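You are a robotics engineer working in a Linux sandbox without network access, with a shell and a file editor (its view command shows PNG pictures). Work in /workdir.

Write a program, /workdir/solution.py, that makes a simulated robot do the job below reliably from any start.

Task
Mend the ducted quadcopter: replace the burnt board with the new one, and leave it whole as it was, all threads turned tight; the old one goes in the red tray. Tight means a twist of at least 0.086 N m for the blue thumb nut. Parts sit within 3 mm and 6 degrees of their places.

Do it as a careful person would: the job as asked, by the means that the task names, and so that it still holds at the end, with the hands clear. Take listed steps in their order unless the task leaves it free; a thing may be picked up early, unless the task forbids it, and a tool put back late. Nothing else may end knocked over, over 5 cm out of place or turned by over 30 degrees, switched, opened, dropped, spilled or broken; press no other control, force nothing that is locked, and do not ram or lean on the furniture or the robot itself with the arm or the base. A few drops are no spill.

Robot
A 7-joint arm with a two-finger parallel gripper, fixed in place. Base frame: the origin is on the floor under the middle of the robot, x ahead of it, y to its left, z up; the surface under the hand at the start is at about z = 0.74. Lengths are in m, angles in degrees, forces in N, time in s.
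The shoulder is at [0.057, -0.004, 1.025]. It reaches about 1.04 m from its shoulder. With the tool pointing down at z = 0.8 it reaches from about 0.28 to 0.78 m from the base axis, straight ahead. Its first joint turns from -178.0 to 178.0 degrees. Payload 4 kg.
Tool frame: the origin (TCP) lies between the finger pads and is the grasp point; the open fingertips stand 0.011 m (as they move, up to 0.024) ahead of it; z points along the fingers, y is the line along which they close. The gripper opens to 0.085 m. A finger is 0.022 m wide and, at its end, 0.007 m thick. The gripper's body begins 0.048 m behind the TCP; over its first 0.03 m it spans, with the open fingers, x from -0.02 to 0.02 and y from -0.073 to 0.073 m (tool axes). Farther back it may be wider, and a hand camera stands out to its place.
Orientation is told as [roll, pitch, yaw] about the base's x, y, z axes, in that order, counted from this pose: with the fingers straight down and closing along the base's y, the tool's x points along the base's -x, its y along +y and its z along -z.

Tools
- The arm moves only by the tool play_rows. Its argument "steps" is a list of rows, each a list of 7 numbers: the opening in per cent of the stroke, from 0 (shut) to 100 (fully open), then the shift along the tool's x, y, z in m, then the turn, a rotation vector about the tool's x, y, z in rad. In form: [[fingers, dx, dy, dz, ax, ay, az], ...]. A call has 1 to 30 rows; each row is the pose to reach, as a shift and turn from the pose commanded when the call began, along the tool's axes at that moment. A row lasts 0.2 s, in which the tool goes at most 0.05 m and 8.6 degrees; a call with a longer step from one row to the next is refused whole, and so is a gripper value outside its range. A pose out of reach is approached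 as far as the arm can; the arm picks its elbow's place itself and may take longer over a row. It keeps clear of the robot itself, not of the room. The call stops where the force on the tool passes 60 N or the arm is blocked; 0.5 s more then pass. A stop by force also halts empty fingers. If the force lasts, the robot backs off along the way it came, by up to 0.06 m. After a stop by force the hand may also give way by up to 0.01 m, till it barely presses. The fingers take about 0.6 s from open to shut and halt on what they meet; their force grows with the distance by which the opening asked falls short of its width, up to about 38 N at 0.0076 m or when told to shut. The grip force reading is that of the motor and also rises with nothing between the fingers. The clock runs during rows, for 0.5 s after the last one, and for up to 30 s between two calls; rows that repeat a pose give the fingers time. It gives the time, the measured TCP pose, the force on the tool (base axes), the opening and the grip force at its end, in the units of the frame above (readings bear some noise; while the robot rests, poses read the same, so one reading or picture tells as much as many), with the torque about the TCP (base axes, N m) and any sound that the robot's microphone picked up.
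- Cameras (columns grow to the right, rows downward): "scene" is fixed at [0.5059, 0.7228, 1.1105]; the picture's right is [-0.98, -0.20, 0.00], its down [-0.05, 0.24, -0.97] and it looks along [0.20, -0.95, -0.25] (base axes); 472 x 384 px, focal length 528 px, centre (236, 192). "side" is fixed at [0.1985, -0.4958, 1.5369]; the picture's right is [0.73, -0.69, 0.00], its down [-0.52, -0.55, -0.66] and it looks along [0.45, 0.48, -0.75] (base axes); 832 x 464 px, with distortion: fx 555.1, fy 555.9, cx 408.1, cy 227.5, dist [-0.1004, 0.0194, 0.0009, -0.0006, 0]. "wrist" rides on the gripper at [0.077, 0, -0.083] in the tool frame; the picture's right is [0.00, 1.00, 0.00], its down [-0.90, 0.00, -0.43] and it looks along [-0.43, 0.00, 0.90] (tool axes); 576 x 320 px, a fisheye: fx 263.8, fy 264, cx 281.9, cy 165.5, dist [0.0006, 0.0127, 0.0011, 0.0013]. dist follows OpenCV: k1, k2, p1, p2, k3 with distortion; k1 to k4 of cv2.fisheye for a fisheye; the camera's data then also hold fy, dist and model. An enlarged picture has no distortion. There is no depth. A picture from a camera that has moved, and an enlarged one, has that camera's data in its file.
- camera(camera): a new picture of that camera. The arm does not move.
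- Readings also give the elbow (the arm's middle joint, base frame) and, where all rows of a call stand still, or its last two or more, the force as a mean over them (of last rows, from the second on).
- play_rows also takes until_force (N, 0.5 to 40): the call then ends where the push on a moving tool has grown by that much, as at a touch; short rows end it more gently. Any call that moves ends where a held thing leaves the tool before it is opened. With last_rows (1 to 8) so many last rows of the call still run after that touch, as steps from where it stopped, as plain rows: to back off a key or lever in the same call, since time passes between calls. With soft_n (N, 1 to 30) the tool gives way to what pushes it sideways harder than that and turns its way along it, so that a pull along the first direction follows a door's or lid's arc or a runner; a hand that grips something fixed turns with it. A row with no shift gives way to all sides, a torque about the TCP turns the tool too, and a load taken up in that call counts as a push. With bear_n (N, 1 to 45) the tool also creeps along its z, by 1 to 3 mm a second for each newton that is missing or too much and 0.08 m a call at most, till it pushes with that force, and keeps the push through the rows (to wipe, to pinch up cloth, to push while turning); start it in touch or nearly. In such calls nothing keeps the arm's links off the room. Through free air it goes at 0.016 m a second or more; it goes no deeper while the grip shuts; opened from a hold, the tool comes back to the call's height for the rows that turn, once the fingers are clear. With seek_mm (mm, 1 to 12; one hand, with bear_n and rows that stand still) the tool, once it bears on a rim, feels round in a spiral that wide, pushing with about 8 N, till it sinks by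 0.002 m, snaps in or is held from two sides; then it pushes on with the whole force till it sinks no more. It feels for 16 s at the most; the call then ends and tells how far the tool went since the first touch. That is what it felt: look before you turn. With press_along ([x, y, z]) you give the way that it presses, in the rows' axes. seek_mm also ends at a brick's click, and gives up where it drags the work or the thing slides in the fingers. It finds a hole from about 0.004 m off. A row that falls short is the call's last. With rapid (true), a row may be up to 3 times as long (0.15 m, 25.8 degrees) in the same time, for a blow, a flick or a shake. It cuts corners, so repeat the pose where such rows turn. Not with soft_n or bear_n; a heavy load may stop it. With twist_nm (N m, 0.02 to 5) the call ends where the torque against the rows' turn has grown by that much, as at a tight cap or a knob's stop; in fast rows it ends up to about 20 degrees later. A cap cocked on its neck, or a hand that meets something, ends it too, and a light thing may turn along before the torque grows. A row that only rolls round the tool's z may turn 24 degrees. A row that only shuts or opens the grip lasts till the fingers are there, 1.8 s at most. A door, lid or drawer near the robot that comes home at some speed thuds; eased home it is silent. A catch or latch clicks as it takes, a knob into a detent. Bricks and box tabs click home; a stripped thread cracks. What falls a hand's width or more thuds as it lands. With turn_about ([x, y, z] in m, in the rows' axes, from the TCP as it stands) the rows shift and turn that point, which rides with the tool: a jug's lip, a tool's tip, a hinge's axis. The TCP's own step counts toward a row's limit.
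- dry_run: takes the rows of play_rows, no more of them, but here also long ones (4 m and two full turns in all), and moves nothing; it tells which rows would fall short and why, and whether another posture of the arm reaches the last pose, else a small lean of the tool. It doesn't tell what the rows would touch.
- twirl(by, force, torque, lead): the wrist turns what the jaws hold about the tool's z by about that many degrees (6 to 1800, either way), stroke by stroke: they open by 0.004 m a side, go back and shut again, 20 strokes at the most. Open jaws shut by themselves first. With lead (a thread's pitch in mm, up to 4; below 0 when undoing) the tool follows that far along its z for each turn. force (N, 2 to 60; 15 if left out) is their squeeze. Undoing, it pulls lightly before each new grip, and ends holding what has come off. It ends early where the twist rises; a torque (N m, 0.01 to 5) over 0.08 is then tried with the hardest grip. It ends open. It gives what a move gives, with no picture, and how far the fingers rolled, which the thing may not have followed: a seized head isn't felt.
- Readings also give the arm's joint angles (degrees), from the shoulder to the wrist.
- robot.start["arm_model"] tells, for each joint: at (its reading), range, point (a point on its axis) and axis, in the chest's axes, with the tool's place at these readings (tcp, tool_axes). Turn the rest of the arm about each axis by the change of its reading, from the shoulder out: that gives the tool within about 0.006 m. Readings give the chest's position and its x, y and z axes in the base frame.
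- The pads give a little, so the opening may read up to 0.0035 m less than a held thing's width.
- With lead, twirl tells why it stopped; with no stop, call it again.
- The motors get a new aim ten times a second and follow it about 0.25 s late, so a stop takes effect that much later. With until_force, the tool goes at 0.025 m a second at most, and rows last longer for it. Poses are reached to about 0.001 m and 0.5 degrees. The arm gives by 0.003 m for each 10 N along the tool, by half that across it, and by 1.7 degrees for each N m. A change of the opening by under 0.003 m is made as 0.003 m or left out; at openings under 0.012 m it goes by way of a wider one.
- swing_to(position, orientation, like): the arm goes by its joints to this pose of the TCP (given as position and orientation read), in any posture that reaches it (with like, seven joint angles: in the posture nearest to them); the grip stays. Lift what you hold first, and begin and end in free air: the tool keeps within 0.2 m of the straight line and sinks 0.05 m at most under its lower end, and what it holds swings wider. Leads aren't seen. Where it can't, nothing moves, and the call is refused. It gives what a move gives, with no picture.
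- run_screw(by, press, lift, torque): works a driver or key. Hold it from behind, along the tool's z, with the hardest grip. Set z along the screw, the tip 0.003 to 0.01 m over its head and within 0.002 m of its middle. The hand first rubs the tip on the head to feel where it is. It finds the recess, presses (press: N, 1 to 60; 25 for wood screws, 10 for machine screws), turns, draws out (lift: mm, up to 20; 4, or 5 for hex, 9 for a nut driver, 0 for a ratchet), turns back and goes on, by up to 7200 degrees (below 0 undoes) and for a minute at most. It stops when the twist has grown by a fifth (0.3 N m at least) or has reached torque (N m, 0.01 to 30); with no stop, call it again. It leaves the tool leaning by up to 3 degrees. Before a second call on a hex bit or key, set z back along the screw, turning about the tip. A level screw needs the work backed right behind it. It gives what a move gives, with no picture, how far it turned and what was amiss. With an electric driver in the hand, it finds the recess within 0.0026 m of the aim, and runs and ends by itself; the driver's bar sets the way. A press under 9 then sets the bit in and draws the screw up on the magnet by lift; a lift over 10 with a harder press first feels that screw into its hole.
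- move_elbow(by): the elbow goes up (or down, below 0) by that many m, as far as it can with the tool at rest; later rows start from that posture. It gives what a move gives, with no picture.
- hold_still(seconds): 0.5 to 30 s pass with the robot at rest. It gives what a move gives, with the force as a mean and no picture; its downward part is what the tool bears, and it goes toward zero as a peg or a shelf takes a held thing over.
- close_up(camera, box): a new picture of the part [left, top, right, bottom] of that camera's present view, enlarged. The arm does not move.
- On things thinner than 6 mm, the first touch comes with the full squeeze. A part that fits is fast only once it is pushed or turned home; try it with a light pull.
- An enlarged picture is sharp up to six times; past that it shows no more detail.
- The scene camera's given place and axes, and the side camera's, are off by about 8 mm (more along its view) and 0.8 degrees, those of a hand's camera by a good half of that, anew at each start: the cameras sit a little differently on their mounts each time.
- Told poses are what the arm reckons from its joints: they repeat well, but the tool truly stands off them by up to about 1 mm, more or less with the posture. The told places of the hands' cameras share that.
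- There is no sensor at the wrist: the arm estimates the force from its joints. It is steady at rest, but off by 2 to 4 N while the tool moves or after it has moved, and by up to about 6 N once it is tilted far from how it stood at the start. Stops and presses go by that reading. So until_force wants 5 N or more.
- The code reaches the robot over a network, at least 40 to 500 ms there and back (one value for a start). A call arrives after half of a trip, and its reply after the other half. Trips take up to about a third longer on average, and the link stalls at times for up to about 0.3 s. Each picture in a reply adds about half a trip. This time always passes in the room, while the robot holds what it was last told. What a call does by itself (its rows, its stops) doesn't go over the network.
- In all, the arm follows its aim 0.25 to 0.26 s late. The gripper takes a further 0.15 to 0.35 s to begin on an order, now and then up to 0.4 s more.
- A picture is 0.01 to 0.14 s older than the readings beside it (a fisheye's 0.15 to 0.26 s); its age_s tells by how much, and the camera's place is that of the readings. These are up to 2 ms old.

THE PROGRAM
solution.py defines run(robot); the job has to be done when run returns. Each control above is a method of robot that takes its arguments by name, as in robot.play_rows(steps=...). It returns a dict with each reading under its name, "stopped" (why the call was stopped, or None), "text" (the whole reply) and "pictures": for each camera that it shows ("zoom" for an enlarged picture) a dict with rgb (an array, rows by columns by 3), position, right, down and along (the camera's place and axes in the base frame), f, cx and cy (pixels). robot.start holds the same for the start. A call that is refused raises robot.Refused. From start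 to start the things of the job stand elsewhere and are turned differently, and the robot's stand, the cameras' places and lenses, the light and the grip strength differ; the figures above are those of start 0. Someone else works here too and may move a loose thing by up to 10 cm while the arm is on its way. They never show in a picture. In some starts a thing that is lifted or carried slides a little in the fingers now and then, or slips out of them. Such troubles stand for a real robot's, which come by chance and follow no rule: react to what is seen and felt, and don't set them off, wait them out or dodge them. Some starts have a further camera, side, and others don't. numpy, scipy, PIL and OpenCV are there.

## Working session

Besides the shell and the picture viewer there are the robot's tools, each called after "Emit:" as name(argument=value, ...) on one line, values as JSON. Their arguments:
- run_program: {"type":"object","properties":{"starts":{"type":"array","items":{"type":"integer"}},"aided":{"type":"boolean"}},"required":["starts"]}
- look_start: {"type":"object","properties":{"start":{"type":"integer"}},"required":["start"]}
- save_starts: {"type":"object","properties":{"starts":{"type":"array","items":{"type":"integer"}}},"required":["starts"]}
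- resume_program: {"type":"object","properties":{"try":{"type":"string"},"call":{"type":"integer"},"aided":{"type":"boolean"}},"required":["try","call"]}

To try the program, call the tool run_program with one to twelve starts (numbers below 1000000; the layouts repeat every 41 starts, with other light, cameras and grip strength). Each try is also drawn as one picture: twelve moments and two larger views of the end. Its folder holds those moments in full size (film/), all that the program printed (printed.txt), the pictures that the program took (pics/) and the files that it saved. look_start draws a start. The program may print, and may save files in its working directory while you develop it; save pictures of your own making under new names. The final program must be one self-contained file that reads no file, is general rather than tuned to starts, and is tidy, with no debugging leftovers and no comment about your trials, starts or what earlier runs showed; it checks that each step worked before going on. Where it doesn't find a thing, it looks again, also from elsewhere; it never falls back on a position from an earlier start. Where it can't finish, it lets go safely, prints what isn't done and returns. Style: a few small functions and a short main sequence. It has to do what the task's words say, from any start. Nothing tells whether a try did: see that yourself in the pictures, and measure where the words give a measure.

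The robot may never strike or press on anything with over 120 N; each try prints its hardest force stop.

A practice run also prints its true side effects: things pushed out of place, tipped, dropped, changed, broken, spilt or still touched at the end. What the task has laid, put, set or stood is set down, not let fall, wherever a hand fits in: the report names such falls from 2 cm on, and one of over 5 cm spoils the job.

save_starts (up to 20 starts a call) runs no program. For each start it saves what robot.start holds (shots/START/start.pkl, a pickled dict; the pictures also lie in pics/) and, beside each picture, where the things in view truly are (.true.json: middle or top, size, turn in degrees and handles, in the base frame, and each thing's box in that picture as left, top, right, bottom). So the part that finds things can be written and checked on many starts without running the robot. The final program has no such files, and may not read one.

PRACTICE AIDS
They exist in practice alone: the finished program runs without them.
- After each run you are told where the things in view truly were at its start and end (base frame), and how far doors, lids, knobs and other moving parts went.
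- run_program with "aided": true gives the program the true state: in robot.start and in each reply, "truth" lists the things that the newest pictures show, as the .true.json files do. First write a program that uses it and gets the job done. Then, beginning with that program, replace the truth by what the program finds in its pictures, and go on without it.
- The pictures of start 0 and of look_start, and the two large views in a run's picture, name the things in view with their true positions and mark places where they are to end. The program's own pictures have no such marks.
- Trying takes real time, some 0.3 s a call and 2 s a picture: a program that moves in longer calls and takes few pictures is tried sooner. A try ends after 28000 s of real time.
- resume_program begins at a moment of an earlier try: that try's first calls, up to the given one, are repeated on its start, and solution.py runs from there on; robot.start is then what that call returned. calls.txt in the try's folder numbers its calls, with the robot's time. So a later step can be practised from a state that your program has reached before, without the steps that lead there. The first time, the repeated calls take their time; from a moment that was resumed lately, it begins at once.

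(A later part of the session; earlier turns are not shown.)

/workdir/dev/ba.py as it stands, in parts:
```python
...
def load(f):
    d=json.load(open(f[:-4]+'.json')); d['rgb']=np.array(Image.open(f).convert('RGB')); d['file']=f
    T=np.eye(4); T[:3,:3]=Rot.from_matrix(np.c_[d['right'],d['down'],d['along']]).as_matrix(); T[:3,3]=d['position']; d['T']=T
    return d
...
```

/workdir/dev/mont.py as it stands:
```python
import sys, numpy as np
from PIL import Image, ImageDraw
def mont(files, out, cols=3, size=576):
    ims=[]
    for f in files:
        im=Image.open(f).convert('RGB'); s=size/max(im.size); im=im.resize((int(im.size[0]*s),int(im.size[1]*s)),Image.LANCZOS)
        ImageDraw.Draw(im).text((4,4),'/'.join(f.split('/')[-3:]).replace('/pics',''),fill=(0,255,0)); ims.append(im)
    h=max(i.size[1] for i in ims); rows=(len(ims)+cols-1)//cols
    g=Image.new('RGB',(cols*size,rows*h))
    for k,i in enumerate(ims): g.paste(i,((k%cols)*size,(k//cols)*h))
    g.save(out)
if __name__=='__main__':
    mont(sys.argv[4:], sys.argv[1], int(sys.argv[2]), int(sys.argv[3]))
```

View /tmp/m.png

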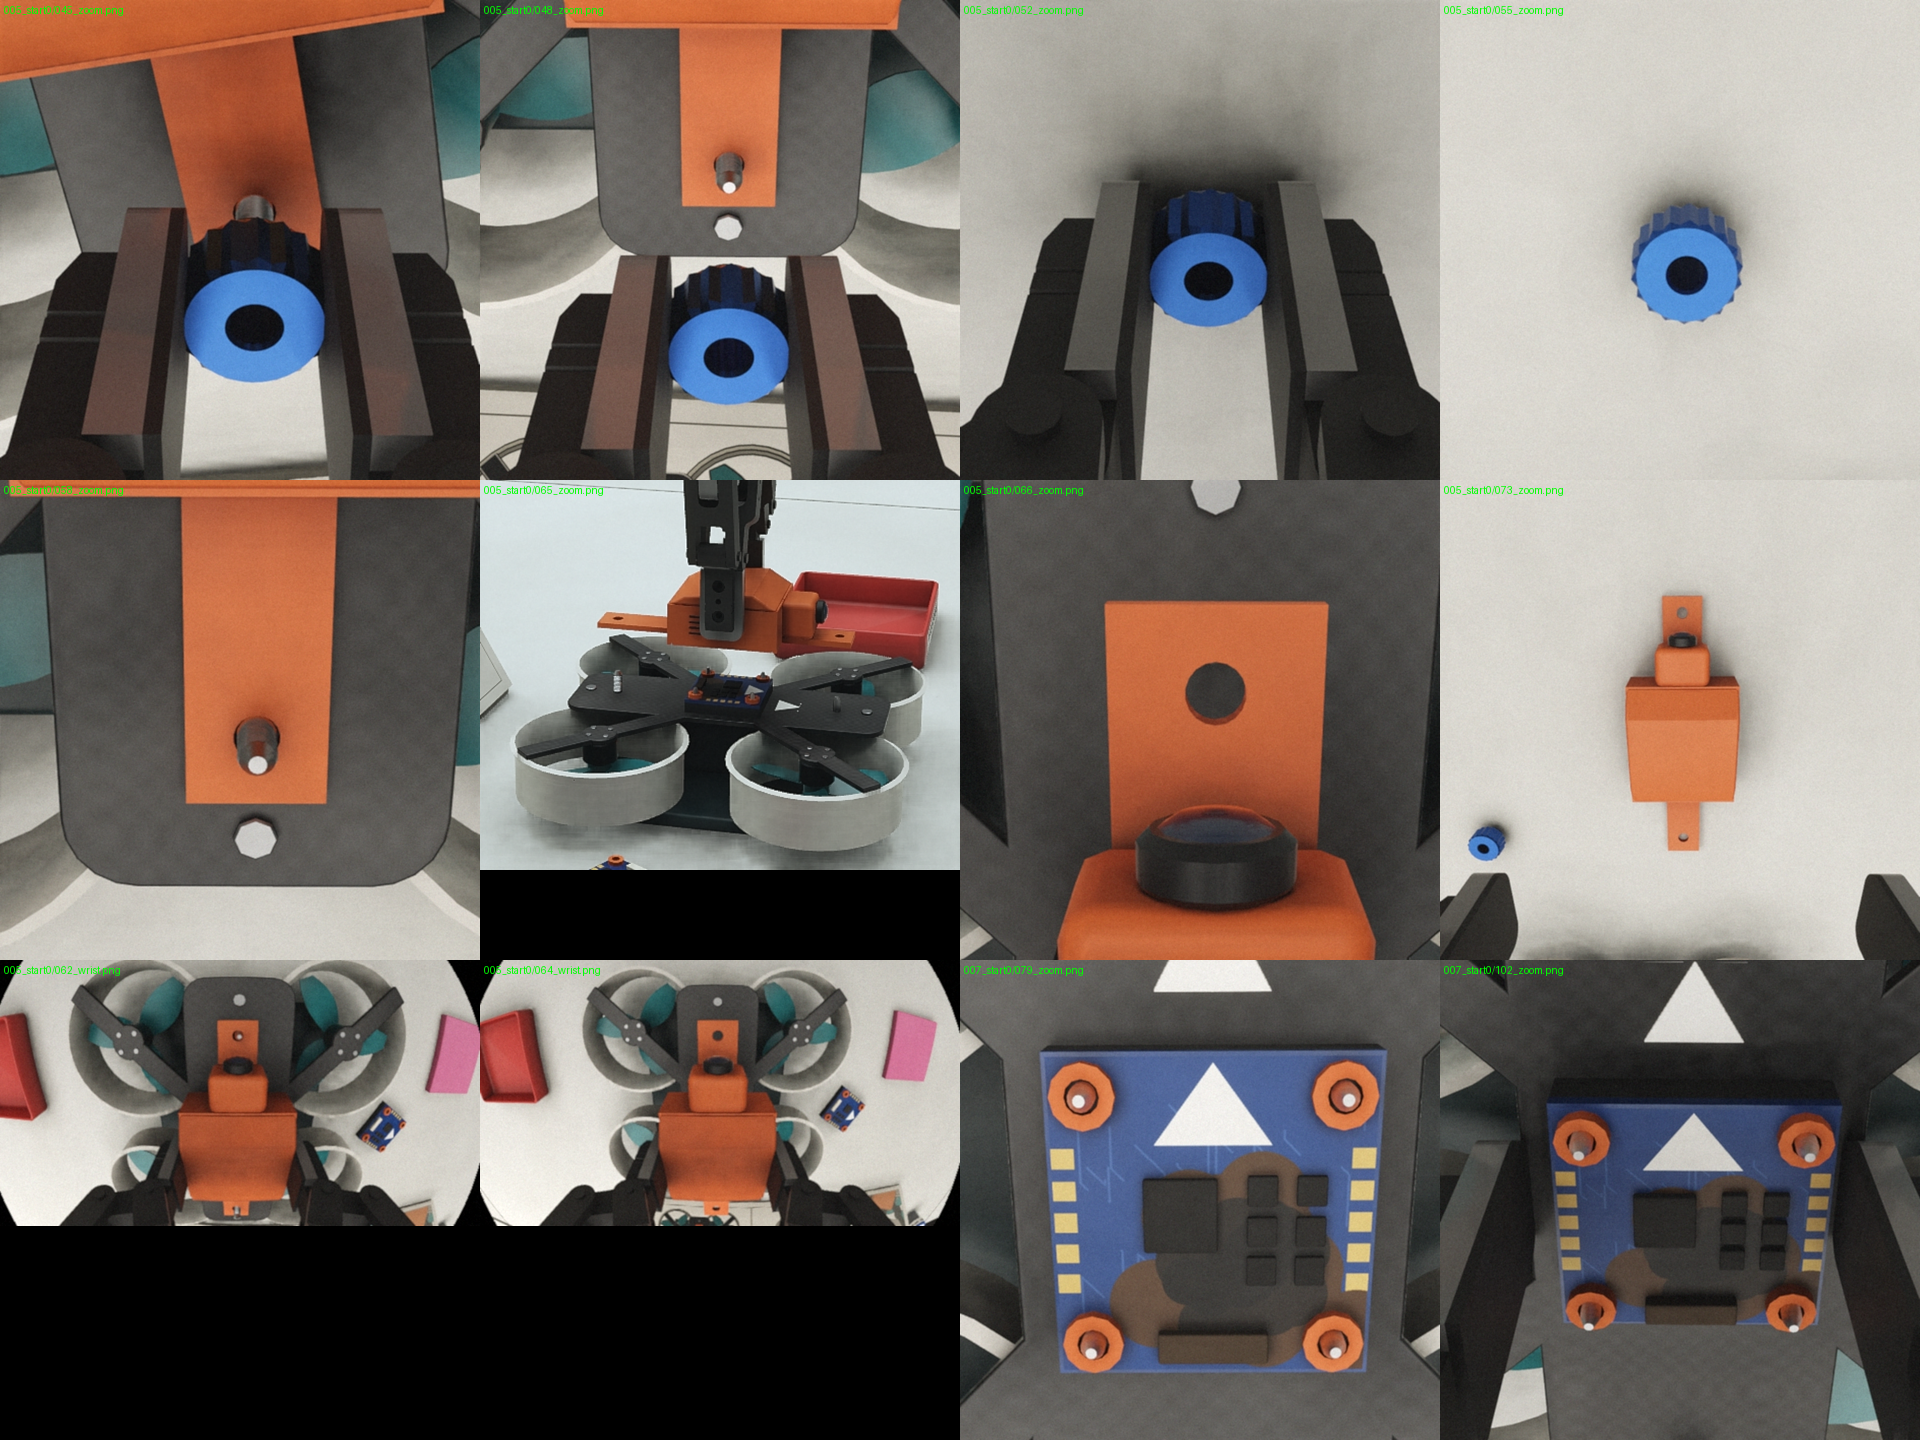

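```bash
cd /workdir; python3 - <<'E'
import pickle,numpy as np
for i in (0,20):
    s=pickle.load(open(f'shots/{i}/start.pkl','rb')); print(s['arm_model']); print(s.keys()); print({k:v for k,v in s['pictures']['wrist'].items() if k!='rgb'})
E
grep -n "grip=" dev/e3.py dev/e4.py; tail -25 runs/005_start0/printed.txt; python3 dev/mont.py /tmp/m.png 3 600 runs/003_start0/pics/0{14,15,19}_zoom.png runs/005_start0/pics/065_zoom.png $(ls runs/007_start0/pics/*zoom.png | sed -n '3,4p'); python3 -c "import scipy,cv2,numpy,sys;print(scipy.__version__,cv2.__version__,numpy.__version__,sys.version)"
```

```text
{'at': [-38.32, 24.59, -63.73, 90.62, 22.36, 78.77, 152.28], 'range': [[-175.0, 175.0], [-126.0, 126.0], [-175.0, 175.0], [2.0, 145.0], [-175.0, 175.0], [-117.0, 117.0], [-175.0, 175.0]], 'point': [[0.06, 0.0, -0.1284], [0.0567, -0.0042, 0.0], [0.1214, -0.0635, 0.1913], [0.1877, -0.1123, 0.385], [0.3664, -0.0117, 0.3469], [0.4583, 0.0368, 0.3264], [0.4583, 0.037, 0.1589]], 'axis': [[0.0, 0.0, 1.0], [0.62, 0.7846, 0.0], [-0.3265, 0.258, -0.9093], [-0.3653, 0.8529, 0.3731], [-0.8682, -0.4567, 0.1939], [-0.4656, 0.885, -0.0001], [-0.0008, -0.0002, 1.0]], 'slides': [False, False, False, False, False, False, False], 'tcp': [0.4584, 0.0371, 0.0169], 'tool_axes': [[-1.0, -0.0005, -0.0008], [-0.0005, 1.0, 0.0002], [0.0008, 0.0002, -1.0]]}
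dict_keys(['stopped', 'text', 'clock', 'position', 'orientation', 'force', 'wrist_torque', 'grip_width', 'gripper_force', 'joint angles', 'elbow', 'chest position', 'chest axes', 'pictures', 'arm_model'])
{'position': array([0.3814, 0.0365, 1.1248]), 'right': array([-0.0011,  1.    , -0.001 ]), 'down': array([0.9022, 0.0014, 0.4314]), 'along': array([ 4.314e-01, -4.000e-04, -9.022e-01]), 'f': 263.8, 'cx': 281.9, 'cy': 165.5, 'fy': 264.0, 'dist': array([0.0006, 0.0127, 0.0011, 0.0013]), 'model': 'fisheye', 'age_s': 0.16}
{'at': [-110.47, 24.94, 2.43, 82.1, -1.04, 72.93, -67.08], 'range': [[-175.0, 175.0], [-126.0, 126.0], [-175.0, 175.0], [2.0, 145.0], [-175.0, 175.0], [-117.0, 117.0], [-175.0, 175.0]], 'point': [[0.06, 0.0, -0.1284], [0.055, 0.0019, 0.0], [0.018, -0.079, 0.1908], [-0.0072, -0.1646, 0.3814], [-0.0791, -0.3505, 0.3203], [-0.1185, -0.4438, 0.2893], [-0.1185, -0.444, 0.1218]], 'axis': [[0.0, 0.0, 1.0], [0.9369, -0.3497, 0.0], [0.1475, 0.3951, -0.9067], [0.9226, -0.3854, -0.0179], [0.3734, 0.8803, 0.2927], [0.9207, -0.3903, -0.0006], [0.0009, 0.0006, 1.0]], 'slides': [False, False, False, False, False, False, False], 'tcp': [-0.1186, -0.4441, -0.0202], 'tool_axes': [[-1.0, 0.001, 0.0009], [0.001, 1.0, -0.0006], [-0.0009, -0.0006, -1.0]]}
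dict_keys(['stopped', 'text', 'clock', 'position', 'orientation', 'force', 'wrist_torque', 'grip_width', 'gripper_force', 'joint angles', 'elbow', 'chest position', 'chest axes', 'pictures', 'arm_model'])
{'position': array([-0.1962, -0.4438,  1.0878]), 'right': array([9.e-04, 1.e+00, 6.e-04]), 'down': array([ 0.9028, -0.0011,  0.4301]), 'along': array([ 4.301e-01,  2.000e-04, -9.028e-01]), 'f': 263.8, 'cx': 281.9, 'cy': 165.5, 'fy': 264.0, 'dist': array([0.0006, 0.0127, 0.0011, 0.0013]), 'model': 'fisheye', 'age_s': 0.241}
dev/e3.py:18:    r = a.move(grip=45, hold=3)
dev/e3.py:19:    r = a.move([0.48,-0.15,0.86], D, grip=45)
dev/e3.py:21:    r = a.move([0.74,-0.065,0.86], D, grip=85)
dev/e3.py:23:    r = a.move([0.66,-0.065,0.86], D, grip=85)
dev/e3.py:25:    r = a.move(grip=0, hold=4); show('shut', r)
dev/e3.py:34:    r = a.move(grip=85, hold=3)
dev/e3.py:35:    r = a.move([0.42,-0.04,0.88], D, grip=100)
dev/e4.py:5:    a.move([0.66,-0.065,0.85], D, grip=56)
dev/e4.py:17:    r = a.move(grip=0, hold=4); show('shut', r)
dev/e4.py:30:    r = a.move(grip=60, hold=3)
dev/e4.py:40:    a.move([0.686,0.071,0.86], rot_of([0,0,-120]), grip=62)
carry t 308.9 p [0.4193, -0.0405, 0.7798] o [0.2, 0.1, 0.2] F [1.6, -0.6, 1.3] T [-0.03, 0.24, 0.07] w 0.0503 37.6 stop None
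set t 311.3 p [0.4202, -0.0407, 0.7684] o [0.2, 0.1, 0.2] F [1.8, 0.3, 1.7] T [0.04, 0.24, 0.26] w 0.0503 37.6 stop stopped in row 9: the force on the tool changed by as much as was asked; the commanded pose now lies on the row's line, as far along as the tool got
    > stopped in row 9: the force on the tool changed by as much as was asked; the commanded pose now lies on the row's line, as far along as the tool got
     T new board [0.686, 0.071, 0.744] 150.0 0 [0.04, 0.04, 0.009] [0.74, 0.749]
     T orange canopy [0.423, -0.041, 0.755] -90.0 0 [0.051, 0.136, 0.03] [0.74, 0.77]
     T blue thumb nut [0.482, -0.151, 0.747] 67.0 0 [0.018, 0.018, 0.014] [0.74, 0.754]
view t 317.7 p [0.6991, -0.0653, 0.851] o [0.0, -0.2, -0.3] F [2.0, 1.4, 1.7] T [-0.23, 0.33, 0.03] w 0.0851 0.0 stop None
    > mean force: [2.44, 1.36, 2.25]
     T new board [0.686, 0.071, 0.744] 150.0 0 [0.04, 0.04, 0.009] [0.74, 0.749]
     T orange canopy [0.423, -0.041, 0.755] -90.0 0 [0.051, 0.136, 0.03] [0.74, 0.77]
     T blue thumb nut [0.482, -0.151, 0.747] 67.0 0 [0.018, 0.018, 0.014] [0.74, 0.754]
     T burnt board [0.66, -0.065, 0.791] -90.0 0 [0.04, 0.04, 0.009] [0.787, 0.796]
view t 321.8 p [0.6589, -0.085, 0.8506] o [0.1, -0.3, -90.1] F [2.6, -0.7, 0.7] T [0.11, 0.35, 0.08] w 0.0851 0.0 stop None
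    > mean force: [2.58, -0.6, 0.75]
     T new board [0.686, 0.071, 0.744] 150.0 0 [0.04, 0.04, 0.009] [0.74, 0.749]
     T orange canopy [0.423, -0.041, 0.755] -90.0 0 [0.051, 0.136, 0.03] [0.74, 0.77]
     T blue thumb nut [0.482, -0.151, 0.747] 67.0 0 [0.018, 0.018, 0.014] [0.74, 0.754]
     T burnt board [0.66, -0.065, 0.791] -90.0 0 [0.04, 0.04, 0.009] [0.787, 0.796]
view t 327.3 p [0.6569, -0.0573, 0.8499] o [-0.4, -0.1, 30.8] F [2.4, 1.5, 1.8] T [-0.19, 0.39, 0.12] w 0.0851 0.1 stop None
    > out of reach, approached as far as the arm can: row 16 (row 16: joint 7 at its end (1 is at the shoulder); short by 0.002 m and 4.0 degrees)
     T new board [0.686, 0.071, 0.744] 150.0 0 [0.04, 0.04, 0.009] [0.74, 0.749]
     T orange canopy [0.423, -0.041, 0.755] -90.0 0 [0.051, 0.136, 0.03] [0.74, 0.77]
     T blue thumb nut [0.482, -0.151, 0.747] 67.0 0 [0.018, 0.018, 0.014] [0.74, 0.754]
     T burnt board [0.66, -0.065, 0.791] -90.0 0 [0.04, 0.04, 0.009] [0.787, 0.796]
real 86.72180771827698
1.16.1 4.12.0 2.3.5 3.13.15 (main, Aug  5 2026, 12:25:43) [GCC 15.3.0]
```

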